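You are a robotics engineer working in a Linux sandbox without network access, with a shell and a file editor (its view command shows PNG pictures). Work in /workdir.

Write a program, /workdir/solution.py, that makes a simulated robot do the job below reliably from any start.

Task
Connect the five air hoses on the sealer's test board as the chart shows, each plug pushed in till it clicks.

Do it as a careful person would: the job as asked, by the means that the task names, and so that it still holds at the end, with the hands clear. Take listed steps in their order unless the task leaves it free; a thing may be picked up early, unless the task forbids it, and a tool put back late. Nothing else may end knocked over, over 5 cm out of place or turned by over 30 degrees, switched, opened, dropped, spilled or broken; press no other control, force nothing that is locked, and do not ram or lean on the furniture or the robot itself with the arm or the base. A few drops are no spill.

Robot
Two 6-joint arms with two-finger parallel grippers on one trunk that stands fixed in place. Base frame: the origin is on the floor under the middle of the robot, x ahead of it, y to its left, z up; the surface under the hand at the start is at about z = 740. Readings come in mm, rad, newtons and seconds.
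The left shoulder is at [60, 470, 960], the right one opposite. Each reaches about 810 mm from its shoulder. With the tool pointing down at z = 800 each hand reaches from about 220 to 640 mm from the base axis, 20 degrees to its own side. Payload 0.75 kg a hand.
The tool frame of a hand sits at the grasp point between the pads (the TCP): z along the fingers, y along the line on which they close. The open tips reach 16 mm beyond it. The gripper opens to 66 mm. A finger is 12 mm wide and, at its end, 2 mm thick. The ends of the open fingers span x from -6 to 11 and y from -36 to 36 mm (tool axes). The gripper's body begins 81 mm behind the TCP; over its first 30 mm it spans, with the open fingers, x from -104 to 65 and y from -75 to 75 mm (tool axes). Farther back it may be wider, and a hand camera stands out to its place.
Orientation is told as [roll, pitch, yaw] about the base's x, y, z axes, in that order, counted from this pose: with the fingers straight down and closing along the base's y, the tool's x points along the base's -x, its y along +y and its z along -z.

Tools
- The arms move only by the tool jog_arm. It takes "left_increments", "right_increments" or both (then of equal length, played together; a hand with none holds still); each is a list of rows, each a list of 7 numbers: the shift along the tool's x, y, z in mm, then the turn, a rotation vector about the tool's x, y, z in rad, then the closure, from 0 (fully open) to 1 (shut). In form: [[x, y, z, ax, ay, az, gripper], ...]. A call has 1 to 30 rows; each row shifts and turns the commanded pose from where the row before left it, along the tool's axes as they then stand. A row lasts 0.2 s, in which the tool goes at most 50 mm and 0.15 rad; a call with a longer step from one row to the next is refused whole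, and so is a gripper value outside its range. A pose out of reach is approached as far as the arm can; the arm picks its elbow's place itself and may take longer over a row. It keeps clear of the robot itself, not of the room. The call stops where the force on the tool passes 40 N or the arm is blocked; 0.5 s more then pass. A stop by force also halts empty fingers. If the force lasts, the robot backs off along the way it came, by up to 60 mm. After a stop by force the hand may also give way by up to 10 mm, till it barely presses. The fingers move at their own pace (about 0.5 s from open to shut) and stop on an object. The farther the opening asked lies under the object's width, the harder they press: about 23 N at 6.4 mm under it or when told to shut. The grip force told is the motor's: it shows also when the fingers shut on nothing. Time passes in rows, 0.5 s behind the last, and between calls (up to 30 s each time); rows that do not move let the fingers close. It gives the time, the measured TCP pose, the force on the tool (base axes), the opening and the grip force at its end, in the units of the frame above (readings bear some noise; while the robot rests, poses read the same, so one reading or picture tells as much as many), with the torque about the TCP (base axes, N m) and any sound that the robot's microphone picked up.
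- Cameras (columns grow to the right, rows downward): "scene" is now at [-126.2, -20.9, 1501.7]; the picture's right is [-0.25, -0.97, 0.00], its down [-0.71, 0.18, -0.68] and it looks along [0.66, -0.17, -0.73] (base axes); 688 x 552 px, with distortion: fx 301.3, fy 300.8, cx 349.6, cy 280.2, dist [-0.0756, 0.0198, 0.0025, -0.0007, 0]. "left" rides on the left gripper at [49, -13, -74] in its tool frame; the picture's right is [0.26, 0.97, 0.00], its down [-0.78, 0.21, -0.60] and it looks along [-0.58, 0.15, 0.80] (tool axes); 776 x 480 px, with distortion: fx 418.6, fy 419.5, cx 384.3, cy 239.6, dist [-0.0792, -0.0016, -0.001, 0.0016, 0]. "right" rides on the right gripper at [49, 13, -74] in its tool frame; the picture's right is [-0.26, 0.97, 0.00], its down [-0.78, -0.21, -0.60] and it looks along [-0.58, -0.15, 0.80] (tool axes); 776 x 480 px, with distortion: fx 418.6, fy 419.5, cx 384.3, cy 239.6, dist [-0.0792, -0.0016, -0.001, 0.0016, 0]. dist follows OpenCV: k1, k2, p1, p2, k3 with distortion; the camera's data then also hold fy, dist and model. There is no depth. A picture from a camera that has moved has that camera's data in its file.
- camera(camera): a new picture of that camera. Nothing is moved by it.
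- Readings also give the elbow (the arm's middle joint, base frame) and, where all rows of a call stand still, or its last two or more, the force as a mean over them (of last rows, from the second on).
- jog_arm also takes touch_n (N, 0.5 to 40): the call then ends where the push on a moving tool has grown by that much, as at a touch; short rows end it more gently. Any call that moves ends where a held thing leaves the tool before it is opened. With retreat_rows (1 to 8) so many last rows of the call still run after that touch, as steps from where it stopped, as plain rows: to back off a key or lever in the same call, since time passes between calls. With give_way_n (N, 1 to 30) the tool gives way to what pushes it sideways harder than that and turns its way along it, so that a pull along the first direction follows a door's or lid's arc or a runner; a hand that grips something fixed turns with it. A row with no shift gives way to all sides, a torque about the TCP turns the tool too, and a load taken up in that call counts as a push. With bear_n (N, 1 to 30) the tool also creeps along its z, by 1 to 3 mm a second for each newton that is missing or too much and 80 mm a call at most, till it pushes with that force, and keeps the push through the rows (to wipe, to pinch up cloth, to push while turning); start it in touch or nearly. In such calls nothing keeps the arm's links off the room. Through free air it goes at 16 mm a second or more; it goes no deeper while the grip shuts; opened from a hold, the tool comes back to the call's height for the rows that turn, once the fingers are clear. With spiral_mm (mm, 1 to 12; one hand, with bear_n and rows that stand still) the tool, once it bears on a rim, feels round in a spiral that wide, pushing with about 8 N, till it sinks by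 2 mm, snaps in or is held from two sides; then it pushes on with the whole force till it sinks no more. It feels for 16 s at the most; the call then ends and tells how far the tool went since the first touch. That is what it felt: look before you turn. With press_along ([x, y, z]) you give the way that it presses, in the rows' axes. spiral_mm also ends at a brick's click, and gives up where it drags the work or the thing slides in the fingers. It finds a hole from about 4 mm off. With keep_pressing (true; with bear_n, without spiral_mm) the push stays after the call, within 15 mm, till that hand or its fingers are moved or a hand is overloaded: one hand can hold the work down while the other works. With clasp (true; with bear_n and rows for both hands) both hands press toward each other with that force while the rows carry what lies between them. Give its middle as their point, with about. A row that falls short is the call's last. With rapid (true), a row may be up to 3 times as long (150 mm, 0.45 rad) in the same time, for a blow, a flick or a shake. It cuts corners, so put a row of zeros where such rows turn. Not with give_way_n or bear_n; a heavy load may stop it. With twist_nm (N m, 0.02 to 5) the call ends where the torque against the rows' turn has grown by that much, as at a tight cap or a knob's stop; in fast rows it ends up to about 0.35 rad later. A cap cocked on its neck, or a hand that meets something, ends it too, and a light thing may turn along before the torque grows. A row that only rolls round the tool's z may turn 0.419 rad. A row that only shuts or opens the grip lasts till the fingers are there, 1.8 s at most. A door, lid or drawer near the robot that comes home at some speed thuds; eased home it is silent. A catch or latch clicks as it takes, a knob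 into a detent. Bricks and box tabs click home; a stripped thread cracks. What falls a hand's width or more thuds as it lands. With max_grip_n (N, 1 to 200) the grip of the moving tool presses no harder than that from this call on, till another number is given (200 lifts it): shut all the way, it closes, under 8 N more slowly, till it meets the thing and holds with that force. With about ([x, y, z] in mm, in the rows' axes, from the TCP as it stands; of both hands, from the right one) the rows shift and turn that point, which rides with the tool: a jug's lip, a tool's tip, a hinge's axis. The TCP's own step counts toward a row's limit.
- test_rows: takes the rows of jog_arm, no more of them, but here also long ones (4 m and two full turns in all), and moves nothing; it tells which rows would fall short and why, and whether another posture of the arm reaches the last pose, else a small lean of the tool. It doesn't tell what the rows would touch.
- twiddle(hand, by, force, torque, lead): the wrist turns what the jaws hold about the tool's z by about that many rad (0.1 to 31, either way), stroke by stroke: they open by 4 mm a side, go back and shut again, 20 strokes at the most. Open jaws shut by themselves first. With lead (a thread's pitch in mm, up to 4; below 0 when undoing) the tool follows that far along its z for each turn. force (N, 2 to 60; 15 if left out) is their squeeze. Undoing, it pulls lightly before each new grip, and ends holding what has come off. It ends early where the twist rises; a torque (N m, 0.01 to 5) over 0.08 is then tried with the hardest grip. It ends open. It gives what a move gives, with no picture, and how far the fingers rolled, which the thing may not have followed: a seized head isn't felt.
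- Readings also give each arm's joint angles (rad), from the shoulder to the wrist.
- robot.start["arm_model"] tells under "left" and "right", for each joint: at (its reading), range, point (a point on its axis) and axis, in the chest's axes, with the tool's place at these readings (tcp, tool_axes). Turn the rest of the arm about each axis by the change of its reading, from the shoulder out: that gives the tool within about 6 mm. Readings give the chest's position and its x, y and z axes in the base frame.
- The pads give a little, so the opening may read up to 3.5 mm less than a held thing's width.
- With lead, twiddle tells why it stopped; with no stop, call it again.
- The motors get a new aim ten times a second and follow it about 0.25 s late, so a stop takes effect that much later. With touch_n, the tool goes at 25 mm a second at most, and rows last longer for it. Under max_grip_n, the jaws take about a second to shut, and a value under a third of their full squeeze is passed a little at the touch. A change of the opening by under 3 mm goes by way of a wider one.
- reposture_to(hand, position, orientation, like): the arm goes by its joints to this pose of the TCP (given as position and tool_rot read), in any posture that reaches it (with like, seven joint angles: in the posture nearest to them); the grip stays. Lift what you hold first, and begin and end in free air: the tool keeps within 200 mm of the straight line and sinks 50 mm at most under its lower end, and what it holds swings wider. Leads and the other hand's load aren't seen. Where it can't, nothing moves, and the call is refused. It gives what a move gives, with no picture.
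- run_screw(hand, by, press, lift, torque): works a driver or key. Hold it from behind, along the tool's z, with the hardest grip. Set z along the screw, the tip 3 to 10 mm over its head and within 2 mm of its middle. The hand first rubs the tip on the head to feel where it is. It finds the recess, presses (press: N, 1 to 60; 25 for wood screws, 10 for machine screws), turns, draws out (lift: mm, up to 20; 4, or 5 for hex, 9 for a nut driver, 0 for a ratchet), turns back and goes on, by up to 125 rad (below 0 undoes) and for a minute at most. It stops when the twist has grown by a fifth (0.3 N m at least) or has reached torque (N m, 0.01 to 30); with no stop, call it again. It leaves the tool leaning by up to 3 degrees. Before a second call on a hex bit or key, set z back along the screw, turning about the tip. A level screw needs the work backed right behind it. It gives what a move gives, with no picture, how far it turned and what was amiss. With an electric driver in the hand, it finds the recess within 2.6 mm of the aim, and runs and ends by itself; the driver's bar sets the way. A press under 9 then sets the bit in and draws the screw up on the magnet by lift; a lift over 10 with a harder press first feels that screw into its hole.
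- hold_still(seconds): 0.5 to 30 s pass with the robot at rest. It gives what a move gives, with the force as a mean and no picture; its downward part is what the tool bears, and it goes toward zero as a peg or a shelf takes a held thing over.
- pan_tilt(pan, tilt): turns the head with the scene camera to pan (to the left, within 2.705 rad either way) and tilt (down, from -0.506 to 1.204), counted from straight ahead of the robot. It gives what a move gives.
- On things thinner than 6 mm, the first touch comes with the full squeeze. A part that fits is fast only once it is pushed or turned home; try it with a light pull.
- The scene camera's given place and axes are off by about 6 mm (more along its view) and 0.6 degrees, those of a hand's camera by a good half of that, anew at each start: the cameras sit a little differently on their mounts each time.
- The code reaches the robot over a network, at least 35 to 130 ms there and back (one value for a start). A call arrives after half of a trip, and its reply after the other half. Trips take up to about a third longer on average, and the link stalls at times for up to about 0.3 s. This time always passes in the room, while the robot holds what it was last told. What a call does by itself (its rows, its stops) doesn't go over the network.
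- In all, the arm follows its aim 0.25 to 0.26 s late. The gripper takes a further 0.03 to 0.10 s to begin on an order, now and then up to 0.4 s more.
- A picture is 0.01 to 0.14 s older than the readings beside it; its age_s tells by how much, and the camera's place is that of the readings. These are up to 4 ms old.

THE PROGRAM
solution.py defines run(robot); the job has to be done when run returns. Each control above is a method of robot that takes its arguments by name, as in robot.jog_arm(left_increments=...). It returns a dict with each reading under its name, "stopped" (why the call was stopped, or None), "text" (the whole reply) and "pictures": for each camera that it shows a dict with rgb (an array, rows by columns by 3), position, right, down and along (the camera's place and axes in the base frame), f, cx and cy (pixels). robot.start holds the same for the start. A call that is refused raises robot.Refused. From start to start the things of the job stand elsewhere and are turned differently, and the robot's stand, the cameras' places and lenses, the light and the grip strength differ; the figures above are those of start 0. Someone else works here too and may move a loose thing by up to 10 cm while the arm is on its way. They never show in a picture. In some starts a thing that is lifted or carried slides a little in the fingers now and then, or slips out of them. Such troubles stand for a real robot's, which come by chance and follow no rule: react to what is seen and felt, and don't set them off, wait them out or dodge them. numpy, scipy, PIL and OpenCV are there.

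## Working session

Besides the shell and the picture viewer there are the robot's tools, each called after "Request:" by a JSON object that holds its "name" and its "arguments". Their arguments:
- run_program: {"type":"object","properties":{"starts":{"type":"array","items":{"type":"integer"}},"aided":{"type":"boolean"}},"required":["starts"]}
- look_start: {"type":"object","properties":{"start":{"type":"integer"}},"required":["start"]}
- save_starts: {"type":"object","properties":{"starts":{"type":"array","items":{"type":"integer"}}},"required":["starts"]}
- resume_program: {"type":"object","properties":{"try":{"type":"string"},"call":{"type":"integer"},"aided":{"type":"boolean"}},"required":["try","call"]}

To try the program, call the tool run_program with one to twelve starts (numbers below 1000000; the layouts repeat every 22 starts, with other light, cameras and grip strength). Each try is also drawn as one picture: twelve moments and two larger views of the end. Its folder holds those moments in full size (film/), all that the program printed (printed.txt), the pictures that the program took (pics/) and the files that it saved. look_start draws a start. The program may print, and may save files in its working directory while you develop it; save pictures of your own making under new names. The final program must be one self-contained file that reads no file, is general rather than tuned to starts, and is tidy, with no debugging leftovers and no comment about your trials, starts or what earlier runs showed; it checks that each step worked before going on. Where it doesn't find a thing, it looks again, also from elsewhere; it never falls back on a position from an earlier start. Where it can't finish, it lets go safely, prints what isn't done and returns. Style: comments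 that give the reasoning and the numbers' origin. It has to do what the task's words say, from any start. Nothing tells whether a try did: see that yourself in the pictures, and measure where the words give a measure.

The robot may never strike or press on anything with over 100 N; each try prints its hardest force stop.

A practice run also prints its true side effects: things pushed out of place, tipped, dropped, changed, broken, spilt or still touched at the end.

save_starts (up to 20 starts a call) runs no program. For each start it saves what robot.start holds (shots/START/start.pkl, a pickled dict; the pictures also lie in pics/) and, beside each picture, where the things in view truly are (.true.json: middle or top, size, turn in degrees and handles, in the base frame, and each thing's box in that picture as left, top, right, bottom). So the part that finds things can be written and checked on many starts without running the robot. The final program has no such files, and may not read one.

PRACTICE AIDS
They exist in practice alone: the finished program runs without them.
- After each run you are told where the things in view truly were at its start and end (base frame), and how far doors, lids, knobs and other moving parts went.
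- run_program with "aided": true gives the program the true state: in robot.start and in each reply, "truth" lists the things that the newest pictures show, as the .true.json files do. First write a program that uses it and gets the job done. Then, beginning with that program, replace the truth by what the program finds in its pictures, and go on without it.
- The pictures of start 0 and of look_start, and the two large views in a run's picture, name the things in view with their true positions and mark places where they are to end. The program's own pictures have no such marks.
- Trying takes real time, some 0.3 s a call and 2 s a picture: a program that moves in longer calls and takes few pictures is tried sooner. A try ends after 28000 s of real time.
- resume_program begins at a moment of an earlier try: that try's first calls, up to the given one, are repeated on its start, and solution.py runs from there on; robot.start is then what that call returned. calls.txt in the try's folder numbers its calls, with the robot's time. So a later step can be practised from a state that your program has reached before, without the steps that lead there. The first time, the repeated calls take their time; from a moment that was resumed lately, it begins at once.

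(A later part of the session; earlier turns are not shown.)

```bash
cd /workdir/dev && cat src/c_shapes.py src/d_kinematics.py
```

```text
# ---------------------------------------------------------------------------
# The things, measured by photogrammetry from the hand cameras.
# Board frame: origin on the table under the board's middle, x away from the
# robot, y to the left, z up.
# ---------------------------------------------------------------------------

PLATE = ((-97, -344, 0), (106.5, 344, 8))
BLOCKS = {  # low corner, high corner, colour against the plate
    "valve bank": ((-74.7, -104.8, 8), (-19.5, 104.8, 38), BRIGHTER),
    "regulator": ((25.5, -55, 8), (80.3, 55, 44), BRIGHTER),
    "kicker": ((0.3, 150.2, 8), (55.4, 259.8, 44), BLUER),
    "gate": ((0.3, -259.8, 8), (55.4, -150.2, 44), BRIGHTER),
    "kicker paddle": ((-42, 300, 11), (43.5, 308.2, 40.6), REDDER),
    "gate paddle": ((-7, -308.2, 11), (62.7, -300, 40.6), REDDER),
}
SOCKETS = {  # the middle of each mouth
    "valve A": (-37, 80, 46), "valve B": (-37, 40, 46), "valve P": (-37, 0, 46),
    "valve C": (-37, -40, 46), "valve D": (-37, -80, 46), "regulator OUT": (63, -30, 52),
    "kicker UP": (38, 180, 52), "kicker DOWN": (38, 230, 52),
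    "gate OPEN": (38, -180, 52), "gate SHUT": (38, -230, 52),
}
COLLAR_RADIUS, COLLAR_HEIGHT, MOUTH_RADIUS, SOCKET_HEIGHT = 6.9, 3.7, 3.95, 8.0
LABEL_AHEAD, LABEL_HALF = 25.0, (9.1, 10.05, 21.1)
GAUGE, GAUGE_RADIUS = np.array([53.0, 27, 55.9]), 19.1


def board_edges(eye):
    parts = [box_outline(*PLATE, eye, DARKER, 12, 1.0, 1.0),
             circle_edge(GAUGE, GAUGE_RADIUS, BRIGHTER, 32, 0.2)]
    for low, high, tint in BLOCKS.values():
        parts.append(box_outline(low, high, eye, tint, 6, 2.0, 0.6))
    for name, mouth in SOCKETS.items():
        mouth = np.array(mouth, float)
        half_width = LABEL_HALF[1 if name.startswith("valve") else 2]
        parts += [cylinder_outline(mouth - COLLAR_HEIGHT * EZ, COLLAR_HEIGHT, COLLAR_RADIUS,
                                   eye, BLUER, 24),
                  circle_edge(mouth, MOUTH_RADIUS, -BLUER, 12),
                  rectangle_edge(mouth - [LABEL_AHEAD, 0, SOCKET_HEIGHT], LABEL_HALF[0] * EX,
                                 half_width * EY, BRIGHTER, 3.9)]
    edges = np.concatenate(parts)
    for low, high, _ in BLOCKS.values():
        edges = edges[~hidden_by_box(edges["at"], eye, np.add(low, 2.2), np.subtract(high, 2.2))]
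    return edges


# Plug frame: origin in the sleeve's middle, z toward the steel stem's tip.
SLEEVE_RADIUS, SLEEVE_HALF = 7.0, 12.0
STEM_RADIUS, PLUG_TIP, PLUG_TAIL, HOSE_RADIUS = 2.9, 24.0, -22.0, 2.0
FERRULE = 4.9, 3.5   # the radii of the steel cone between sleeve and hose
PLUG_PROFILE = np.array([(-30.1, 0), (-30, HOSE_RADIUS), (-22.1, HOSE_RADIUS), (PLUG_TAIL, FERRULE[1]),
                         (-12.1, FERRULE[0]), (-SLEEVE_HALF, SLEEVE_RADIUS), (SLEEVE_HALF, SLEEVE_RADIUS),
                         (12.1, STEM_RADIUS), (22.5, STEM_RADIUS), (PLUG_TIP, 0)])
SEAT_DEPTH = PLUG_TIP - SLEEVE_HALF   # a plug is home when its sleeve meets the collar
TINTS = {"black": DARKER, "blue": BLUER, "red": REDDER, "yellow": YELLOWER, "green": GREENER}


def plug_edges(colour, steel_tint, eye):
    across = unit(np.cross(EZ, eye))
    # The stem ends in a half ball.
    angles = np.linspace(-1.3, 1.3, 8)[:, None]
    out = np.cos(angles) * unit(np.cross(eye, across)) + np.sin(angles) * across
    neck = (PLUG_TIP - STEM_RADIUS) * EZ
    parts = [cylinder_sides(12.5 * EZ, neck, STEM_RADIUS, eye, steel_tint, 1.0, 0.2),
             edge_points(neck + STEM_RADIUS * out, unit(np.cross(out, eye)), out, steel_tint, slack=0.3),
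             cylinder_sides(-23 * EZ, -29 * EZ, HOSE_RADIUS, eye, TINTS[colour], 1.0, 0.4)]
    parts += [line_edge(sign * FERRULE[0] * across - 12.5 * EZ, sign * FERRULE[1] * across + PLUG_TAIL * EZ,
                        sign * across, steel_tint, 1.0, slack=0.2) for sign in (1, -1)]
    # Of a circle where the steel ends, the half is seen that lies outermost in the picture.
    for z, radius, way in ((PLUG_TAIL, FERRULE[1], -1), (-SLEEVE_HALF, FERRULE[0], 1),
                           (SLEEVE_HALF, STEM_RADIUS, -1)):
        rim = circle_edge(z * EZ, radius, steel_tint if z == PLUG_TAIL else -TINTS[colour],
                          int(5 * radius), 0.2)
        rim = rim[(rim["out"] @ eye > 0) != (way * (eye[2] - z) > 0)]
        rim["out"] += way * EZ
        parts.append(rim)
    # Its bevels and the sheen along its sides make the sleeve look a little smaller.
    half, radius = SLEEVE_HALF - 0.25, SLEEVE_RADIUS - (0.3 if colour == "black" else 0.13)
    edges = np.concatenate(parts + [cylinder_outline(-half * EZ, 2 * half, radius, eye, TINTS[colour], 40)])
    # Drop what the plug itself hides.
    rays = ((edges["at"] + edges["out"] * edges["round"][:, None])[:, None]
            + np.outer(np.arange(1.5, 25, 1.5), unit(eye)))
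    return edges[np.all(norm(rays[..., :2]) > np.interp(rays[..., 2], *PLUG_PROFILE.T) - 0.5, 1)]


# Fingers, in the tool frame, for the finger on the +y side with the jaws shut.
FINGER_TIP = np.array([[8.7, 0, 16], [-1.5, 0, 16]])
FINGER_BACK = np.array([[10.2, 0, 12.4], [13.2, 18.6, -15]])
FINGER_INSIDE = np.array([[8.7, 0, 16], [17.6, 2.8, -15]])
FINGER_FRONT = np.array([[-1.5, 0, 16], [-17.8, 4.3, -30]])
FINGER_HULL = np.array([[8.1, 0, 16], [-1.9, 0, 16], [8.1, 2, 16], [-1.9, 2, 16],
                        [28, 5, -48], [-23, 5, -48], [22, 22, -34], [-18, 22, -34],
                        [28, 26, -48], [-23, 26, -48], [22, 6, -75], [-20, 6, -75],
                        [22, 26, -75], [-20, 26, -75]])


def on_finger(points, sign, opening):
    return (points + opening / 2 * EY) * [1, sign, 1]


def finger_edges(opening, eye):
    """The camera sits off the middle: it sees the far finger's inside, the near one's back."""
    parts = []
    for sign in (1, -1):
        upper = FINGER_BACK if sign * eye[1] > 0 else FINGER_INSIDE
        for ends, out, spacing in ((FINGER_TIP, (0, -1, 1), 1.0), (upper, (1, 0, 1), 1.5),
                                   (FINGER_FRONT, (-1, -1, 0), 2.0)):
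            parts.append(line_edge(*on_finger(ends, sign, opening), np.multiply(out, [1, sign, 1]),
                                   DARKER, spacing))
    return np.concatenate(parts)


def mask_fingers(view, mount, opening):
    """Marks what the fingers hide; `mount` is the camera's pose in the tool frame."""
    pairs = np.array(list(itertools.combinations(FINGER_HULL, 2)))
    filled = np.concatenate([pairs[:, 0] * s + pairs[:, 1] * (1 - s) for s in np.linspace(0, 1, 7)])
    for sign in (1, -1):
        seen = apply(inverse(mount), on_finger(filled, sign, opening))
        seen = seen[norm(seen[:, :2]) < 1.7 * seen[:, 2]]
        hull = cv2.convexHull(np.rint(view.pixels(seen)).astype(np.int32))
        cv2.fillConvexPoly(view.open, hull, 0)
        cv2.polylines(view.open, [hull], True, 0, 7)


# ---------------------------------------------------------------------------
# The arms.  Link lengths and joint ranges are those of robot.start["arm_model"].
# ---------------------------------------------------------------------------

SIDES = {"left": -1, "right": 1}   # the sense of waist, forearm roll and wrist roll
SHOULDERS = {"left": np.array([60.0, 470, 960]), "right": np.array([60.0, -470, 960])}
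UPPER_ARM, FOREARM, HAND = np.array([59.5, 0, 300]), 300.0, 199.8
TOOL_AXES = np.array([[0, 0, 1.0], [0, 1, 0], [-1, 0, 0]])
DOWN = np.diag([-1.0, 1, -1])
# The joints' ranges, less 0.15 rad for their zero errors and for the lead over friction.
JOINT_LOW = np.array([-2.9, -1.65, 0.35, -2.9, -1.68, -2.9])
JOINT_HIGH = np.array([2.9, 1.1, 2.95, 2.9, 2.05, 2.9])


def about(axis, angle):
    c, s = np.cos(angle), np.sin(angle)
    return np.array((((1, 0, 0), (0, c, -s), (0, s, c)), ((c, 0, s), (0, 1, 0), (-s, 0, c)),
                     ((c, -s, 0), (s, c, 0), (0, 0, 1)))[axis])


def chain(side, joints, stretch=(0, 0, 0)):
    """The tool's pose, and a point on each joint's axis with that axis."""
    sense, shoulder = SIDES[side], SHOULDERS[side]
    upper = about(2, sense * joints[0]) @ about(1, joints[1])
    fore = upper @ about(1, joints[2] - np.pi / 2)
    hand = fore @ about(0, sense * joints[3]) @ about(1, joints[4])
    elbow = shoulder + upper @ (UPPER_ARM + stretch[0] * EZ)
    wrist = elbow + fore[:, 0] * (FOREARM + stretch[1])
    tool = pose(hand @ about(0, sense * joints[5]) @ TOOL_AXES,
                wrist + hand[:, 0] * (HAND + stretch[2]))
    return (tool, np.array([shoulder, shoulder, elbow, wrist, wrist, wrist]),
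            np.array([sense * EZ, upper[:, 1], upper[:, 1],
                      sense * fore[:, 0], hand[:, 1], sense * hand[:, 0]]))


def jacobian(side, joints, point):
    """Turn and shift (rows) of a point that rides on the tool, for each joint (columns)."""
    _, points, axes = chain(side, joints)
    return np.vstack([axes.T, np.cross(axes, point - points).T])


def joint_step(side, joints, now, goal):
    """The small joint change that takes a frame on the tool from `now` to `goal`."""
    weight = np.array([100, 100, 100, 1, 1, 1])   # 0.01 rad counts as much as 1 mm
    rows = weight[:, None] * jacobian(side, joints, now[:3, 3])
    miss = weight * np.r_[rotvec(goal[:3, :3] @ now[:3, :3].T), goal[:3, 3] - now[:3, 3]]
    return np.linalg.solve(rows.T @ rows + 25 * np.eye(6), rows.T @ miss)


def postures(side, tool):
    """The elbow-up joint angles for a tool pose: wrist bent one way, and the other."""
    sense = SIDES[side]
    wrist = tool[:3, 3] - HAND * tool[:3, 2] - SHOULDERS[side]
    upper, kink = norm(UPPER_ARM), np.arctan2(UPPER_ARM[0], UPPER_ARM[2])
    cosine = (wrist @ wrist - upper ** 2 - FOREARM ** 2) / (2 * upper * FOREARM)
    if abs(cosine) >= 1:
        return []
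    waist, bend = np.arctan2(wrist[1], wrist[0]), np.arccos(cosine)
    lean = (np.arctan2(norm(wrist[:2]), wrist[2])
            - np.arctan2(FOREARM * np.sin(bend), upper + FOREARM * cosine))
    rest = (about(2, waist) @ about(1, lean + bend - np.pi / 2)).T @ tool[:3, :3] @ TOOL_AXES.T
    pitch = np.arccos(np.clip(rest[0, 0], -1, 1))
    roll, spin = np.arctan2(rest[1, 0], -rest[2, 0]), np.arctan2(rest[0, 1], rest[0, 2])
    return [np.array([sense * waist, lean - kink, bend + kink, sense * wrap(roll + flip),
                      -pitch if flip else pitch, sense * wrap(spin + flip)])
            for flip in (0, np.pi)]
```

```bash
cd /workdir/dev && cat src/e_arm.py src/f_bench.py
```

```text
# Friction lets each joint rest anywhere between these leads of its aim over its
# angle (rad): the first shows after a move in its minus sense, the second after plus.
FRICTION_LEADS = 1e-3 * np.array([[-3.5, -35, -17, -9, -8, -6], [3.5, 3, 3, 5, 11, 5]])
# N mm per rad of lead, measured by pressing the fingertips on the table.
STIFFNESS = 1e3 * np.array([200, 190, 330, 40, 120, 20])
ROW_MM, ROW_RAD = 45.0, 0.14   # a little under jog_arm's limits
FULL_OPENING = 66.0

# Standard deviations of what calibration finds: joint zeros, the arm's stand
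# (tilt, shift), three link lengths and the camera's mount (turn, shift).
CALIBRATION_SPREAD = np.r_[np.array([2, 1.5, 1.5, 4, 2.5, 2.5]) * DEG, [0.2 * DEG] * 2, 9, 9, 3,
                           [1.0] * 3, [0.4 * DEG] * 3, 3, 3, 5]


class Mishap(Exception):
    """A step did not go as it should."""


class Link:
    """The robot and its newest readings."""

    def __init__(self, robot):
        self.robot, self.readings = robot, robot.start

    def call(self, name, **arguments):
        try:
            self.readings = getattr(self.robot, name)(**arguments)
        except self.robot.Refused as refusal:
            raise Mishap(f"{name} was refused: {refusal}") from refusal
        return self.readings

    def picture(self, camera):
        return View(self.robot.camera(camera=camera)["pictures"][camera])


class Arm:
    """One arm.  Joint angles are the motors'; poses are true ones, by the calibration."""

    def __init__(self, link, side):
        self.link, self.side = link, side
        self.errors = np.zeros(len(CALIBRATION_SPREAD))
        self.error_cov = np.diag(CALIBRATION_SPREAD ** 2)
        self.sightings = []
        self.leads = FRICTION_LEADS.copy()
        self.read()
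        self.aim, self.aim_joints, self.aim_known = self.told_tool, self.joints, False
        self.jaws = FULL_OPENING
        self.hold = None   # the pose of a held plug in the tool frame
        self.told_mount = inverse(self.told_tool) @ link.picture(side).frame

    def read(self):
        readings = {key[len(self.side) + 1:]: value for key, value in self.link.readings.items()
                    if key.startswith(self.side + "_")}
        turn = Rotation.from_euler("xyz", readings["tool_rot"]).as_matrix()
        self.told_tool = pose(turn @ DOWN, readings["position"])
        self.opening = readings["gripper_width"]
        # The pose is read more finely than the joints are, so it corrects them.
        joints = np.delete(readings["joint angles"], 2)
        self.joints = joints + joint_step(self.side, joints, chain(self.side, joints)[0],
                                          self.told_tool)

    # -- the calibrated model --

    def tool_at(self, joints, errors=None):
        errors = self.errors if errors is None else errors
        shoulder = SHOULDERS[self.side]
        tool = shifted(chain(self.side, joints + errors[:6], errors[11:14])[0], -shoulder)
        return pose(about(0, errors[6]) @ about(1, errors[7]), shoulder + errors[8:11]) @ tool

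    def mount(self, errors=None):
        return self.told_mount @ nudge((self.errors if errors is None else errors)[14:])

    @property
    def tool(self):
        return self.tool_at(self.joints)

    def polish(self, joints, tool):
        for _ in range(4):
            joints = joints + joint_step(self.side, joints + self.errors[:6],
                                         self.tool_at(joints), tool)
        return joints

    def postures(self, tool):
        """Joint angles within range that give this pose to a few mm, the nearest first."""
        found = [joints - self.errors[:6]
                 for joints in postures(self.side, shifted(tool, -self.errors[8:11]))]
        found = [q for q in found if np.all((q > JOINT_LOW) & (q < JOINT_HIGH))]
        return sorted(found, key=lambda q: norm(q - self.joints))

    def slopes(self, predict):
        """How the pose predict(errors) is nudged by each of the errors."""
        now = predict(self.errors)
        steps = 1e-3 * np.diag(CALIBRATION_SPREAD)
        return np.array([step_between(now, predict(self.errors + step))
                         for step in steps]).T / steps.diagonal()

    def learn(self, predict, seen, cov):
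        """Adds the sighting that predict(errors) is the pose `seen`, and solves anew."""
        self.sightings.append((predict, seen, np.linalg.inv(cov)))
        for _ in range(3):
            normal = np.diag(CALIBRATION_SPREAD ** -2.0)
            pull = -normal @ self.errors
            for model, measured, weight in self.sightings:
                rows, miss = self.slopes(model), step_between(model(self.errors), measured)
                normal = normal + rows.T @ weight @ rows
                pull = pull + rows.T @ weight @ miss
            self.error_cov = np.linalg.inv(normal)
            self.errors = self.errors + self.error_cov @ pull

    def look(self):
        view = self.link.picture(self.side)
        view.frame = self.tool @ self.mount()
        mask_fingers(view, self.mount(), self.opening)
        return view

    # -- moving --

    def take_aim(self):
        """Rows add to an aim that cannot be read; reposture_to sets it to a known pose."""
        self.aim_joints = self.joints + FRICTION_LEADS.mean(0)
        self.aim = chain(self.side, self.aim_joints)[0]
        turn = Rotation.from_matrix(self.aim[:3, :3] @ DOWN).as_euler("xyz")
        try:
            self.link.call("reposture_to", hand=self.side, position=self.aim[:3, 3].tolist(),
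                           orientation=turn.tolist(), like=np.insert(self.joints, 2, 0).tolist())
            self.aim_known = True
        except Mishap:
            self.aim_known = False
        self.read()
        LOG('take_aim', self.side, self.aim_known, 1e3 * (self.aim_joints - self.joints))

    def send(self, aims, pace=1.0, openings=()):
        """Leads the aim through these joint angles; gives what was heard meanwhile."""
        rows = []
        for goal in aims:
            start = self.aim_joints
            whole = step_between(self.aim, chain(self.side, goal)[0])
            count = max(norm(whole[:3]) / ROW_RAD, norm(whole[3:]) / ROW_MM,
                        np.abs(goal - start).max() / 0.25, 0.01) / pace
            for share in np.linspace(0, 1, int(np.ceil(count)) + 1)[1:]:
                ahead = chain(self.side, start + share * (goal - start))[0]
                size = np.inf
                while size > 1.05:
                    step = step_between(self.aim, ahead)
                    size = max(norm(step[:3]) / ROW_RAD, norm(step[3:]) / ROW_MM, 1e-6)
                    step /= np.ceil(size / 1.05)
                    self.aim = self.aim @ nudge(step)
                    rows.append([*step[3:], *step[:3]])
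            self.aim_joints = goal
        rows = [(*row, self.jaws) for row in rows] + [(0,) * 6 + (width,) for width in openings]
        rows = [[float(v) for v in (*row[:6], 1 - row[6] / FULL_OPENING)] for row in rows]
        heard = ""
        for first in range(0, len(rows), 30):
            reply = self.link.call("jog_arm", **{self.side + "_increments": rows[first:first + 30]})
            self.read()
            heard += str(reply.get("heard") or "")
            NOTE(reply)
            if reply["stopped"]:
                self.take_aim()
                raise Mishap(f"the {self.side} arm was stopped: {reply['stopped']}")
        return heard

    def lead_for(self, change, least):
        """The lead over friction for joints that are to move by `change`."""
        low, high = self.leads
        return (low + high) / 2 + (high - low) / 2 * np.clip(change / least, -1, 1)

    def follow(self, path, pace=1.0):
        """Moves through these joint angles, with the aim leading by what friction holds back."""
        before = [self.joints] + list(path[:-1])
        self.send([q + self.lead_for(q - last, 0.004) for q, last in zip(path, before)], pace)

    def set_jaws(self, *openings):
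        self.jaws = openings[-1]
        self.send([], openings=openings)

    def straight(self, tool, start=None):
        """Joint angles along the straight way to a pose, as far as the joints' ranges go."""
        path = [self.joints if start is None else start]
        first = self.tool_at(path[0])
        whole = step_between(first, tool)
        count = 1 + int(max(norm(whole[3:]) / 20, norm(whole[:3]) / 0.1))
        for share in np.linspace(0, 1, count + 1)[1:]:
            joints = self.polish(path[-1], blend(first, tool, share))
            path.append(np.clip(joints, JOINT_LOW - 0.08, JOINT_HIGH + 0.08))
        return path[1:]

    def creep(self, tool, push=None):
        """A short, exact move; in touch with something, `push` N bear straight down on it.

        An aim that is just set lower would push aslant, as the joints are unequally soft.
        Gives the push that the arm's lag shows afterwards, and what was heard."""
        start, goal = self.joints, self.polish(self.joints, tool)
        rows = jacobian(self.side, start + self.errors[:6], apply(tool, 11 * EZ))[3:]
        lever = np.maximum(norm(rows.T), 60)
        lead, per_newton = self.lead_for(goal - start, 0.3 / lever), -rows[2] / STIFFNESS
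        heard = self.send([goal + lead + (push or 0) * per_newton], pace=0.15)
        lag = self.aim_joints - self.joints
        if push is None:   # friction changes with the posture: learn it from joints that slid
            for joint in np.flatnonzero(np.abs(self.joints - start) * lever > 0.8):
                cell = int(self.joints[joint] > start[joint]), joint
                seen = FRICTION_LEADS[cell] + np.clip(lag[joint] - FRICTION_LEADS[cell], -0.02, 0.02)
                self.leads[cell] += 0.6 * (seen - self.leads[cell])
        return rows[2] @ (lag - lead) / (rows[2] @ per_newton), heard


# ---------------------------------------------------------------------------
# Keeping clear: the hand is a cloud of points, and what it may hit are boxes.
# ---------------------------------------------------------------------------

FAR = 5000
TABLE_Z = 740.0
TABLE_FRONT, TABLE_SIDE = -300, 620   # the table's edges, in the board frame
# The chart leans back from just behind the plate; it may stand anywhere along it.
CHART_STEPS = [((x, -FAR, 0), (FAR, FAR, z)) for x, z in ((112, 50), (132, 110), (160, 280))]
BOARD_FITTINGS = [((32, 6, 44), (74, 48, 57)),          # the gauge
                  ((-20, -92, 8), (4, 54, 37)),         # the solenoids
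                  ((20, 260, 8), (36, 300, 32)), ((20, -300, 8), (36, -260, 32))]   # piston rods
# The robot's platform and its arms' feet, in the base frame, as test_rows shows them.
ROBOT_BODY = np.array([((-FAR, -FAR, -FAR), (175, FAR, 833)),
                       ((-FAR, 370, 0), (150, 570, 990)), ((-FAR, -570, 0), (150, -370, 990))])

# Cuts through a finger (z, its two sides in x, its inside and back in y) and the
# boxes of rail, camera, motor and the block beside it, in the tool frame.
FINGER_CUTS = np.array([[-75, -20, 22, 6, 26], [-48, -23, 28, 5, 26], [-34, -18, 22, 4, 22],
                        [-15, -11, 15, 3, 18], [16, -1.9, 8.1, 0, 2]])
HAND_BOXES = [((-35, -75, -103), (33, 75, -75)), ((33, -24, -92), (65, 24, -70)),
              ((-45, -30, -230), (35, 30, -103)), ((-108, -25, -145), (-55, 25, -95))]
FOREARM_RADIUS = 35


def box_surface(low, high, spacing=14):
    lines = [np.linspace(a, b, int((b - a) / spacing) + 2) for a, b in zip(low, high)]
    points = np.array(list(itertools.product(*lines)))
    return points[np.any((points == low) | (points == high), 1)]


def finger_surface():
    levels = np.r_[16, 12, np.arange(7, -76, -8)]
    back, front, inner, outer = (np.interp(levels, FINGER_CUTS[:, 0], c) for c in FINGER_CUTS.T[1:])
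    return np.concatenate([np.c_[x, y, levels]
                           for x in (back, (back + front) / 2, front) for y in (inner, outer)])


HAND_BODY = np.concatenate([box_surface(*box) for box in HAND_BOXES])
FINGER_SURFACE = finger_surface()


def fingers_at(opening):
    return np.concatenate([on_finger(FINGER_SURFACE, sign, opening) for sign in (1, -1)])


def gaps(points, boxes):
    """For each point, how far it is at least from the nearest box; below 0 inside."""
    points, boxes = points.T.astype(np.float32)[:, None], boxes.T.astype(np.float32)[..., None]
    return np.maximum(boxes[:, 0] - points, points - boxes[:, 1]).max(0).min(0)


class Bench:
    """The table with the board, and the plugs that are seated in it."""

    def __init__(self, board):
        self.board, self.to_board = board, inverse(board)
        self.seated = set()
        boxes = [((-FAR, -FAR, -FAR), (FAR, FAR, 0)), PLATE, *CHART_STEPS, *BOARD_FITTINGS]
        boxes += [block[:2] for block in BLOCKS.values()]
        boxes += [(np.add(mouth, (-9, -9, -8)), np.add(mouth, (9, 9, 0))) for mouth in SOCKETS.values()]
        self.solid = np.array(boxes, float)
        self.with_hoses = self.solid

    def add_plug(self, socket):
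        self.seated.add(socket)
        plug = np.add(SOCKETS[socket], [[(-7, -7, 0), (7, 7, SLEEVE_HALF - PLUG_TAIL)]])
        self.solid = np.concatenate([self.solid, plug])
        # A hose rises some 30 mm from its plug before it bends over.
        self.with_hoses = np.concatenate([self.with_hoses, plug + [(0, 0, 0), (0, 0, 30)]])

    def holds(self, place):
        """Whether a plug at this place is one of the seated ones."""
        return any(norm(apply(self.to_board, place) - SOCKETS[socket] - SLEEVE_HALF * EZ) < 18
                   for socket in self.seated)

    def gaps(self, points, hoses=False):
        return gaps(apply(self.to_board, points), self.with_hoses if hoses else self.solid)

    def room(self, arm, joints, opening, hold=None, hoses=False):
        """How much room the arm has to spare in this posture.

        The fingertips may go right up to things; the rest keeps up to 7 mm off,
        as an error of a degree or two in the hand's lean moves it that much."""
        tool, (told, pivots, _) = arm.tool_at(joints), chain(arm.side, joints)
        points = np.concatenate([fingers_at(opening), HAND_BODY])
        margin = np.minimum(7, 0.1 * (16 - points[:, 2]) - 2)
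        if hold is not None:
            points = np.concatenate([points, apply(hold, np.outer([0, 12, PLUG_TIP], EZ))])
            margin = np.r_[margin, SLEEVE_RADIUS, SLEEVE_RADIUS, 0]
        stand = arm.errors[8:11]
        forearm = np.linspace(pivots[2], tool[:3, 3] - HAND * tool[:3, 2], 8)
        # The robot shuns its own body by its readings, and truly meets it by the calibration.
        nearest = np.min([self.gaps(apply(tool, points), hoses),
                          gaps(apply(tool, points) - stand, ROBOT_BODY),
                          gaps(apply(told, points), ROBOT_BODY)], 0)
        return min((nearest - margin).min(), self.gaps(forearm).min() - FOREARM_RADIUS)

    def route(self, arm, goal, via=(), tether=None):
        """A clear path of joint angles to the goal, by way of the places (x, y) in `via`.

        `tether` is a point, and how far from it the hand may go."""
        opening = max(arm.opening, arm.jaws)
        first, last = arm.tool[:3, 3], arm.tool_at(goal)[:3, 3]
        needed = min(10, *(self.room(arm, q, opening, arm.hold) - 3 for q in (arm.joints, goal)))
        best, lowest = None, np.inf
        for rise, unbend in itertools.product((0, 35, 70, 120, 180), (0, 1)):
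            top = max(first[2], last[2]) + rise
            corners = np.array([first, *([*place[:2], top] for place in (first, *via, last)), last])
            path = path_along(arm, corners, goal, unbend)
            cost = rise + 20 * np.abs(np.diff([arm.joints, *path], axis=0)).sum()
            for joints in path:
                if cost >= lowest or self.room(arm, joints, opening, arm.hold) < needed:
                    break
                cost += 2 * max(0, 25 - self.room(arm, joints, opening, arm.hold, hoses=True))
                if tether:
                    cost += 5 * max(0, norm(arm.tool_at(joints)[:3, 3] - tether[0]) - tether[1])
            else:
                if cost < lowest:
                    best, lowest = path, cost
        return best


def path_along(arm, corners, goal, unbend):
    """Joint angles that take the TCP up, across and down through these corners.

    The wrist's joints turn evenly on the way across, so no singular posture makes
    them spin, and the three big joints keep the TCP on its line.  With `unbend`
    the wrist straightens meanwhile, and the hand swings less widely."""
    legs = norm(np.diff(corners, axis=0)) + 1e-3
    across = np.r_[0, 0, np.cumsum(legs[1:-1]) / legs[1:-1].sum(), 1]
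    turn = goal - arm.joints
    sweep = np.abs(turn[3:]).max() + unbend * abs(goal[4] + arm.joints[4])
    joints, path = arm.joints.copy(), []
    for k, leg in enumerate(legs):
        count = int(np.ceil(max(leg / 35, sweep * (across[k + 1] - across[k]) / 0.13) - 0.05))
        for part in np.linspace(0, 1, count + 1)[1:]:
            share = across[k] + part * (across[k + 1] - across[k])
            joints[3:] = (arm.joints + share * turn)[3:]
            joints[4] *= 1 - unbend * np.sin(np.pi * share)
            for _ in range(3):
                place = arm.tool_at(joints)[:3, 3]
                rows = jacobian(arm.side, joints + arm.errors[:6], place)[3:, :3]
                miss = corners[k] + part * (corners[k + 1] - corners[k]) - place
                change = np.linalg.solve(rows.T @ rows + 900 * np.eye(3), rows.T @ miss)
                joints[:3] = np.clip(joints[:3] + np.clip(change, -0.1, 0.1),
                                     JOINT_LOW[:3], JOINT_HIGH[:3])
            path.append(joints.copy())
    return path + list(np.linspace(joints, goal, 2 + int(np.abs(goal - joints).max() / 0.06))[1:])
```

```bash
cd /workdir/dev && cat src/g_finding.py
```

```text
# ---------------------------------------------------------------------------
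# Finding the board and the plugs.
# ---------------------------------------------------------------------------

BOARD_SHARE = 0.4   # a true fit finds over 45 % of the board's edges, a false one under 35 %
# Hues of the log colours; orange, the paddles' colour, is there to be told from red.
HUES = {"red": 1 * DEG, "orange": 31 * DEG, "yellow": 52 * DEG, "green": 140 * DEG,
        "blue": -153 * DEG}
# A plug lies flat, or rests on its tip and its sleeve's edge, or hangs from its hose.
DIPS = np.array([0, 19, 42]) * DEG
CELL = 1.5   # mm per cell of the table's map
MAP = np.stack(np.meshgrid(np.arange(TABLE_FRONT - 15, 125, CELL),
                           np.arange(-TABLE_SIDE - 15, TABLE_SIDE + 15, CELL), 0, indexing="ij"),
               -1)[:, :, 0]


def find_board(view):
    """The board's pose from a picture of the scene camera, or None."""
    def near(guess, turn, shift):
        cov = spread([0.006, 0.006, turn], [shift, shift, 6])
        return Fit(view, board_edges, inverse(view.frame) @ guess, cov).run(2)

    rough = max((near(pose(None, [x, y, TABLE_Z]), 4 * DEG, 35)
                 for x in (450, 550, 650) for y in range(-300, 301, 100)), key=lambda fit: fit.score)
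    fit = near(view.frame @ rough.frame, DEG, 5)
    SHOW('scene', view, fit)
    if fit.share < BOARD_SHARE:
        return None
    found = view.frame @ fit.frame
    return pose(axes_from(EZ, found[:3, 0]), [*found[:2, 3], TABLE_Z])


def finger_silhouette(views):
    """What stays dark in all of a hand's pictures, as a picture: its fingers."""
    grey = np.sort([view.rgb.mean(2) for view in views], 0)[len(views) // 2:].mean(0)
    logs = (40 * np.log(grey + 1)).astype(np.uint8)
    level = np.exp(cv2.threshold(logs, 0, 255, cv2.THRESH_OTSU)[0] / 40)
    return np.dstack([200 * np.clip(grey / level, 0.9, 1.3)] * 3).astype(np.float32)


def log_colours(view, pixels):
    """Log colours against the picture's median, which is the grey of table or plate."""
    grey = np.median(view.rgb[::4, ::4][view.open[::4, ::4] > 0], 0)
    return np.log(view.colours(pixels) / grey + 0.08)


def likeness(logs, colour):
    """How much log colours are like a hose's colour, from 0 to 1."""
    red, green, blue = np.moveaxis(logs, -1, 0)
    chroma = (2 * red - green - blue) / np.sqrt(6) + 1j * (green - blue) / np.sqrt(2)
    vivid = np.clip(np.abs(chroma) / 0.2 - 0.7, 0, 1)   # green, the palest, has 0.4 or more
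    if colour == "black":
        return 1 - vivid
    nearest = np.argmin([np.abs(wrap(np.angle(chroma) - hue)) for hue in HUES.values()], 0)
    return vivid * (nearest == list(HUES).index(colour))


def sampler(plane):
    """Gives a function that reads a softened map a little way off each of its cells."""
    pad, (rows, columns) = 20, plane.shape
    soft = np.pad(cv2.GaussianBlur(plane.astype(np.float32), (0, 0), 0.8), pad, "edge")

    def mean(heading, alongs, acrosses=(0,)):
        steps = np.array(list(itertools.product(alongs, acrosses))) @ about(2, heading)[:2, :2].T
        return sum(soft[i:i + rows, j:j + columns]
                   for i, j in pad + np.rint(steps / CELL).astype(int)) / len(steps)
    return mean


def coloured_mark(like, heading):
    """A sleeve fills a strip 11 mm wide with its colour; a bare hose fills a third of it."""
    alongs = (-9, -3, 3, 9)
    return like(heading, alongs, (-4.5, -1.5, 1.5, 4.5)) - 1.4 * like(heading, alongs, (-12, 12)) - 0.2


def black_mark(bright, heading, scale):
    """A black sleeve is told by the steel at both its ends: the brightness steps up there
    along its axis, but not beside it.  This holds on the black plate as on the table."""
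    sleeve = np.max([bright(heading, [scale * along], half) for along in (-8, 0, 8)
                     for half in ((-4, -1.5), (1.5, 4))], 0)
    beside = {side: bright(heading, scale * np.array([-6, 0, 6]), [10.5 * side]) for side in (1, -1)}
    steps, own_steps = [], []
    for end in scale * np.array([(15.5, 18, 20), (-15.5, -18, -20)]):
        steps.append(np.tanh(bright(heading, end) - sleeve))
        around = np.max([bright(heading, end, [8 * side]) - beside[side] for side in beside], 0)
        own_steps.append(np.maximum(steps[-1] - np.maximum(around, 0), 0))
    outline = np.maximum(np.minimum(*beside.values()) - sleeve, 0)   # seen on the table alone
    return np.minimum(np.mean(own_steps, 0) + 0.5 * (np.min(own_steps, 0) + outline),
                      2.5 * np.min(steps, 0))


def sleeve_marks(view, board, colour):
    """Places and headings at which the picture, laid flat on the table, looks like a sleeve."""
    places = apply(board, MAP + SLEEVE_RADIUS * EZ)
    pixels = view.project(places)
    logs = log_colours(view, pixels)
    like, bright = sampler(likeness(logs, colour)), sampler(logs.min(2))
    headings = np.arange(16) * np.pi / 16
    if colour == "black":   # a tilted plug looks shorter or longer
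        marks = np.array([np.max([black_mark(bright, heading, scale) for scale in (0.75, 1, 1.2)], 0)
                          * like(heading, (-6, 0, 6)) for heading in headings])
    else:
        marks = np.array([coloured_mark(like, heading) for heading in headings])
    best = marks.max(0) * cv2.erode(view.shows(pixels).astype(np.uint8), np.ones((9, 9)))
    peaks = np.argwhere((best > 0.27) & (best == cv2.dilate(best, np.ones((13, 13)))))
    MARK([(places[tuple(c)], best[tuple(c)], headings[marks[(..., *c)].argmax()]) for c in peaks])
    return [(places[i, j], headings[marks[:, i, j].argmax()])
            for i, j in sorted(peaks, key=lambda cell: -best[tuple(cell)])]


def lying(place, heading):
    """The pose of a plug that lies flat; its x axis points up."""
    return pose(axes_from([np.cos(heading), np.sin(heading), 0], EZ), place)


def plug_surface(view, frame, first, last):
    """Log colours of a stretch of a plug's near side: rows along it, columns across."""
    eye, along = inverse(frame)[:3, 3], np.linspace(first, last, 9)
    angles = np.arctan2(eye[1], eye[0]) + np.linspace(-0.7, 0.7, 5)
    ring = np.c_[np.cos(angles), np.sin(angles), 0 * angles]
    points = np.multiply.outer(np.interp(along, *PLUG_PROFILE.T), ring) + np.outer(along, EZ)[:, None]
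    return log_colours(view, view.pixels(apply(frame, points)))


def fit_plug(view, colour, guess, cov, steel_tint=BRIGHTER):
    """Fits a plug near a pose in the base frame; `found` tells whether one is there."""
    fit = Fit(view, lambda eye: plug_edges(colour, steel_tint, eye), inverse(view.frame) @ guess, cov)
    fit.pose = view.frame @ fit.run().frame
    if colour == "black" and fit.support:   # against the black plate only its steel has edges
        along = fit.edges["at"][:, 2]
        steel = (norm(fit.edges["at"][:, :2]) + fit.edges["round"] < 5.5) & (along >= PLUG_TAIL)
        ends = [fit.agree[end].sum() / max(end.sum(), 12)
                for end in (steel & (along < 0), steel & (along > 0))]
        fit.share = max(fit.share, np.sqrt(np.prod(ends)))
    fit.found = fit.share > 0.25 and likeness(plug_surface(view, fit.frame, -9, 9), colour).mean() > 0.4
    return fit


def looks_black(view, frame):
    """Whether a fitted plug has an evenly dark sleeve between bright steel ends.

    True plugs step up by about 1 in log brightness and vary by under 0.06 along the sleeve."""
    ferrule, sleeve, stem = (plug_surface(view, frame, *stretch).mean(2)
                             for stretch in ((-20.5, -14.5), (-9, 9), (15, 21.5)))
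    return (ferrule.mean() > np.median(sleeve) + 0.45 and stem.mean() > np.median(sleeve) + 0.2
            and np.std(sleeve - sleeve.mean(0)) < 0.12)


def sense_evidence(view, colour, frame):
    """How much a fitted plug's tail looks like a tail: wide steel that ends early, then hose."""
    across = unit(np.cross(EZ, inverse(frame)[:3, 3]))

    def logs(acrosses, alongs):
        points = np.multiply.outer(acrosses, across)[:, None] + np.outer(alongs, EZ)
        return log_colours(view, view.pixels(apply(frame, points)))

    cone = np.arange(-18, -13)
    strips = logs(np.arange(-6, 7), np.arange(-28.5, -25)).mean(1) @ TINTS[colour]
    return (3 * (logs([-3.5, 3.5], cone) - logs([-6, 6], cone)).mean()
            + (strips[4:-4] - np.maximum(strips[:-8], strips[8:])).max()
            + 0.5 * (logs([-1, 0, 1], [22.5]) - logs([-1, 0, 1], [-23.5])).mean())


def settled(bench, eye, place, axis):
    """The pose of a plug that is seen at a place, slid along the line of sight till it rests."""
    axes = axes_from(axis, EZ)
    underside = np.array([[-3.5, 0, PLUG_TAIL], [-SLEEVE_RADIUS, 0, -SLEEVE_HALF],
                          [-SLEEVE_RADIUS, 0, SLEEVE_HALF], [-STEM_RADIUS, 0, PLUG_TIP]]) @ axes.T
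    places = eye + np.outer(np.arange(70, norm(place - eye) + 80), unit(place - eye))
    free = np.cumprod(bench.gaps(places) > 0) * np.all([bench.gaps(places + point) > -0.5
                                                        for point in underside], 0)
    return pose(axes, places[free > 0][-1] if free.any() else place)


def fit_loose_plug(view, bench, colour, guess, leeway):
    """Fits a plug in full view that may point either way, and may have its tail in the air."""
    eye = view.frame[:3, 3]
    rough = fit_plug(view, colour, guess, spread([0.15, 0.05, 0.001], [2, leeway, leeway])).pose
    # All axes in the plane of these two directions make the same line in the picture.
    sight = unit(rough[:3, 3] - eye)
    level = unit(rough[:3, 2] - sight * rough[2, 2] / min(sight[2], -0.1))
    sunk = unit(sight - (sight @ level) * level)
    fits = []
    for sense, dip in itertools.product((1, -1), DIPS):
        turn = np.arcsin(np.sin(dip) / max(-sunk[2], np.sin(dip), 0.1))
        guess = settled(bench, eye, rough[:3, 3], sense * np.cos(turn) * level + np.sin(turn) * sunk)
        fits.append(fit_plug(view, colour, guess, spread([0.04, 0.1, 0.001], [2.5, 1.2, 1.2])))
    # The edges tell the dip, of which the flatter is likelier, but are unsure of the sense.
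    fits = [max(same_sense, key=lambda fit: fit.score + 6 * fit.pose[2, 2])
            for same_sense in (fits[:len(DIPS)], fits[len(DIPS):])]
    fit = max(fits, key=lambda fit: fit.score + 9 * sense_evidence(view, colour, fit.frame))
    HOOK([fit])
    fit.pose[:3, :3] = axes_from(fit.pose[:3, 2], EZ)
    axis = np.outer(np.linspace(PLUG_TAIL, PLUG_TIP, 10), EZ)
    # Chance finds up to 35 % of the edges; a plug seen nearly end-on gives no sure pose.
    fit.found = (fit.found and fit.share > 0.35 and abs(fit.pose[:3, 2] @ sight) < 0.88
                 and (colour != "black" or looks_black(view, fit.frame))
                 and view.shows(view.project(apply(fit.pose, axis))).mean() > 0.75)
    return fit


def in_plain_sight(view, bench, place):
    """Whether the camera looks down steeply on a place, with no part of the board between."""
    sight = unit(view.frame[:3, 3] - place)
    return sight[2] > 0.6 and bench.gaps(place + np.outer(np.arange(4, 100, 4), sight)).min() > 2


def loose_plugs(view, bench, colour):
    """The fits of the plugs of this colour that lie on the table or the board."""
    guesses = [settled(bench, view.frame[:3, 3], place, about(2, heading)[:, 0])
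               for place, heading in sleeve_marks(view, bench.board, colour)[:40]]
    guesses = [guess for guess in guesses if in_plain_sight(view, bench, guess[:3, 3])]
    low = [guess for guess in guesses if guess[2, 3] < TABLE_Z + 20]
    high = [guess for guess in guesses if guess[2, 3] >= TABLE_Z + 20]   # mostly labels and fittings
    fits = [fit_loose_plug(view, bench, colour, guess, 2.5) for guess in low[:4] + high[:2]]
    return [fit for fit in fits if fit.found and not bench.holds(fit.pose[:3, 3])]
```

```bash
cd /workdir/dev && cat src/h_planning.py
```

```text
# ---------------------------------------------------------------------------
# Choosing where to look from, how to grasp, and from which side to insert.
#
# A lying plug is grasped aslant, its tip toward the hand's camera.  The same
# grasp then holds it upright, with the hand sloping down toward the socket and
# the camera low enough to see both the tip and the socket's mouth.
# ---------------------------------------------------------------------------

GRASP_OPENING = 24.0   # 5 mm of play at each side of the sleeve, yet narrow among other hoses
LOOK_OPENING = 40.0    # wide enough to see a plug between the fingers from the hovering hand
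TOWARD_CAMERA = unit([0.5, 0, -0.87])   # backing off this way keeps a plug in the picture
HOVER = 70.0
# The angles between fingers and plug, with what each costs.  Up to 75 degrees the
# plug can be inserted; steeper grasps only serve to fetch it out of a tight place.
SLANTS = {57 * DEG: 0.0, 65 * DEG: 0.3, 73 * DEG: 0.9, 90 * DEG: 0.5, 108 * DEG: 1.0}
INSERTING_SLANTS = 42 * DEG, 78 * DEG
LEANS = np.array([0, 10, -10, 20, -20, 28, -28]) * DEG   # about the plug's axis
FULL_BITE, FIRM_BITE, LEAST_BITE = 6.5, 4.5, 0.0   # how far the fingertips pass the plug's axis
MOST_SPIN = 3.6   # rad; spinning the hand farther would wind the hose round the fingers

Grasp = namedtuple("Grasp", "cost arm plug slant lean bite joints")
Entry = namedtuple("Entry", "cost heading joints")


def facing(heading, pitch):
    """Tool axes: the fingers tipped forward from straight down, toward a heading."""
    return about(2, heading) @ about(1, -pitch) @ DOWN


def backed(tool, distance):
    return tool @ pose(None, distance * TOWARD_CAMERA)


def awkwardness(joints):
    """A nearly straight wrist or elbow makes small moves of the tool inexact."""
    return (5 * max(0, 0.4 - abs(joints[4])) + 4 * max(0, 0.8 - joints[2])
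            + 0.05 * (abs(joints[3]) + abs(joints[5])))


def turning_cost(start, goal):
    turn = goal - start
    return np.inf if abs(turn[3] + turn[5]) > MOST_SPIN else 0.15 * np.abs(turn[3:]).sum()


def nearby_posture(arm, tool, joints):
    """The posture for this pose that a short straight move from `joints` gives, or None."""
    reached = arm.straight(tool, joints)[-1]
    return reached if norm(arm.tool_at(reached)[:3, 3] - tool[:3, 3]) < 3 else None


def viewpoint(bench, arm, target, distance, pitch, heading=None):
    """A posture, near the given pitch and heading, from which the camera sees the target."""
    sight = apply(arm.mount(), distance * unit([0, -0.33, 1]))   # just above the fingertips
    options = []
    for turn, tip in itertools.product(np.arange(-180, 180, 15) * DEG, np.arange(-50, 50, 10) * DEG):
        axes = facing(turn, tip)
        for joints in arm.postures(pose(axes, target - axes @ sight)):
            off_wish = 3 * abs(tip - pitch) + (0.3 * abs(turn) if heading is None
                                               else 2 * abs(wrap(turn - heading)))
            options.append((off_wish + 0.3 * (awkwardness(joints) + norm(joints - arm.joints)), joints))
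    return next((joints for _, joints in sorted(options, key=lambda option: option[0])
                 if bench.room(arm, joints, FULL_OPENING, hoses=True) > 30), None)


def planned_hold(slant):
    """The plug's pose in the tool frame, with the fingertips' lower corner at full bite."""
    depth = (FULL_BITE - 5 * abs(np.cos(slant))) / np.sin(slant)
    return pose(about(1, slant), FINGER_TIP.mean(0) - depth * EZ)


def grasp_pose(bench, plug, slant, lean):
    """The tool's pose on a lying plug, and the bite that the ground under it allows."""
    leaning = plug @ pose(about(2, lean))
    tool = leaning @ inverse(planned_hold(slant))
    tips = np.concatenate([on_finger(FINGER_TIP, sign, GRASP_OPENING + 2) for sign in (1, -1)])
    ground = plug[2, 3] - max(SLEEVE_RADIUS, bench.gaps(plug[None, :3, 3])[0])
    short = max(0, ground - apply(tool, tips)[:, 2].min()) / np.cos(lean)
    return shifted(tool, short * leaning[:3, 0]), FULL_BITE - short


def grasps(bench, arms, plug):
    """The grasps of a lying plug that are within reach."""
    found = []
    for (slant, cost), lean in itertools.product(SLANTS.items(), LEANS):
        tool, bite = grasp_pose(bench, plug, slant, lean)
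        found += [Grasp(cost + 6 * abs(lean) + awkwardness(joints), arm, plug, slant, lean, bite, joints)
                  for arm in arms for joints in arm.postures(tool) if bite > LEAST_BITE]
    return found


def hover_posture(bench, grasp):
    """The posture from which this grasp begins, or None if the hand has no room for it."""
    arm, tool = grasp.arm, grasp_pose(bench, grasp.plug, grasp.slant, grasp.lean)[0]
    joints = arm.polish(grasp.joints, tool)
    for distance in (0, 25, HOVER):
        joints = nearby_posture(arm, backed(tool, distance), joints)
        opening = LOOK_OPENING if distance == HOVER else GRASP_OPENING
        if joints is None or bench.room(arm, joints, opening) < 0:
            return None
    return joints


def over_mouth(mouth, heading, hold, height, before=0.0):
    """The tool's pose with the held plug upright and its tip this high over a mouth."""
    ahead = about(2, heading)[:, 0]
    plug = pose(axes_from(-EZ, -ahead), mouth - before * ahead + (height + PLUG_TIP) * EZ)
    return plug @ inverse(hold)


def entries(bench, arm, hold, socket):
    """The headings with which a plug in this hold can be inserted, and the postures before it."""
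    mouth, found = apply(bench.board, SOCKETS[socket]), []
    for heading in np.arange(-90, 91, 10) * DEG:
        home = over_mouth(mouth, heading, hold, -SEAT_DEPTH)
        for joints in arm.postures(home):
            joints = arm.polish(joints, home)
            if bench.room(arm, joints, GRASP_OPENING) < 1:
                continue
            before = nearby_posture(arm, over_mouth(mouth, heading, hold, 24, 25), joints)
            if before is not None and bench.room(arm, before, GRASP_OPENING, hold) > 1:
                cramped = max(0, 12 - bench.room(arm, joints, GRASP_OPENING, hoses=True))
                found.append(Entry(awkwardness(joints) + abs(heading) + 0.1 * cramped, heading, before))
    return found


def best_entry(options, joints):
    """The cheapest entry that can follow a posture, or None."""
    options = [entry._replace(cost=entry.cost + turning_cost(joints, entry.joints)) for entry in options]
    return min((entry for entry in options if entry.cost < np.inf),
               key=lambda entry: entry.cost, default=None)


class Planner:
    """Plans for one socket."""

    DETOUR = 4.0   # the cost of laying a plug down and grasping it anew

    def __init__(self, bench, arms, socket):
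        self.bench, self.arms = bench, arms
        self.mouth = apply(bench.board, SOCKETS[socket])
        self.entries = {(arm, slant): entries(bench, arm, planned_hold(slant), socket)
                        for arm in arms for slant in SLANTS if slant < INSERTING_SLANTS[1]}

    def grasp(self, plug, detours=True):
        """The best grasp of a plug, or None; with `detours` also one that can only move it."""
        options = []
        for grasp in grasps(self.bench, self.arms, plug):
            entry = best_entry(self.entries.get((grasp.arm, grasp.slant), []), grasp.joints)
            if entry and grasp.bite > FIRM_BITE:
                options.append(grasp._replace(cost=grasp.cost + entry.cost))
            elif detours:
                options.append(grasp._replace(cost=grasp.cost + self.DETOUR + 2))
        return next((grasp for grasp in sorted(options, key=lambda grasp: grasp.cost)
                     if hover_posture(self.bench, grasp) is not None), None)

    def resting_pose(self, arm, other_end, reach, clutter):
        """The tool's pose and the posture over it, to lay the held plug where it is easy to take.

        The plug is to lie on bare table, within `reach` of the hose's other end
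        and pointing away from it, so that the hose doesn't spring it round."""
        board, spots = self.bench.board, []
        crowded = cv2.blur(clutter, (int(60 / CELL), int(44 / CELL)))
        for cell in itertools.product(range(int(70 / CELL), int(180 / CELL), 10),
                                      range(int(130 / CELL), len(MAP[0]) - int(130 / CELL), 20)):
            place = apply(board, MAP[cell] + SLEEVE_RADIUS * EZ)
            away = (place - other_end)[:2]
            cost = (6 * crowded[cell] + norm(place - arm.tool[:3, 3]) / 400
                    + norm(place - self.mouth) / 400 + max(0, 180 - norm(away)) / 100)
            spots += [(cost + 0.6 * wrap(heading - np.arctan2(away[1], away[0])) ** 2, place, heading)
                      for heading in np.array([90, -90, 125, -125]) * DEG if norm(away) < reach]
        hold = pose(about(1, np.clip(slant_of(arm.hold), min(SLANTS), max(SLANTS))), arm.hold[:3, 3])
        best, lowest, tried = None, np.inf, 0
        for cost, place, heading in sorted(spots, key=lambda spot: spot[0]):
            if cost > lowest or tried >= 25:
                break
            tool = shifted(lying(place, heading) @ inverse(hold), 2 * EZ)
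            tool[2, 3] += max(0, 1 - self.bench.gaps(apply(tool, fingers_at(GRASP_OPENING))).min())
            for joints in arm.postures(tool):
                cost_here = cost + turning_cost(arm.joints, joints) + 0.3 * awkwardness(joints)
                if cost_here >= lowest or self.bench.room(arm, arm.polish(joints, tool), GRASP_OPENING) < 0:
                    continue
                above = nearby_posture(arm, shifted(tool, 35 * EZ), joints)
                next_grasp = self.grasp(lying(place, heading), detours=False)
                tried += next_grasp is not None
                cost_here += next_grasp.cost if next_grasp else 3 * self.DETOUR
                if above is not None and cost_here < lowest:
                    best, lowest = (tool, above), cost_here
                break
        return best


def slant_of(hold):
    return np.arctan2(hold[0, 2], hold[2, 2])
```

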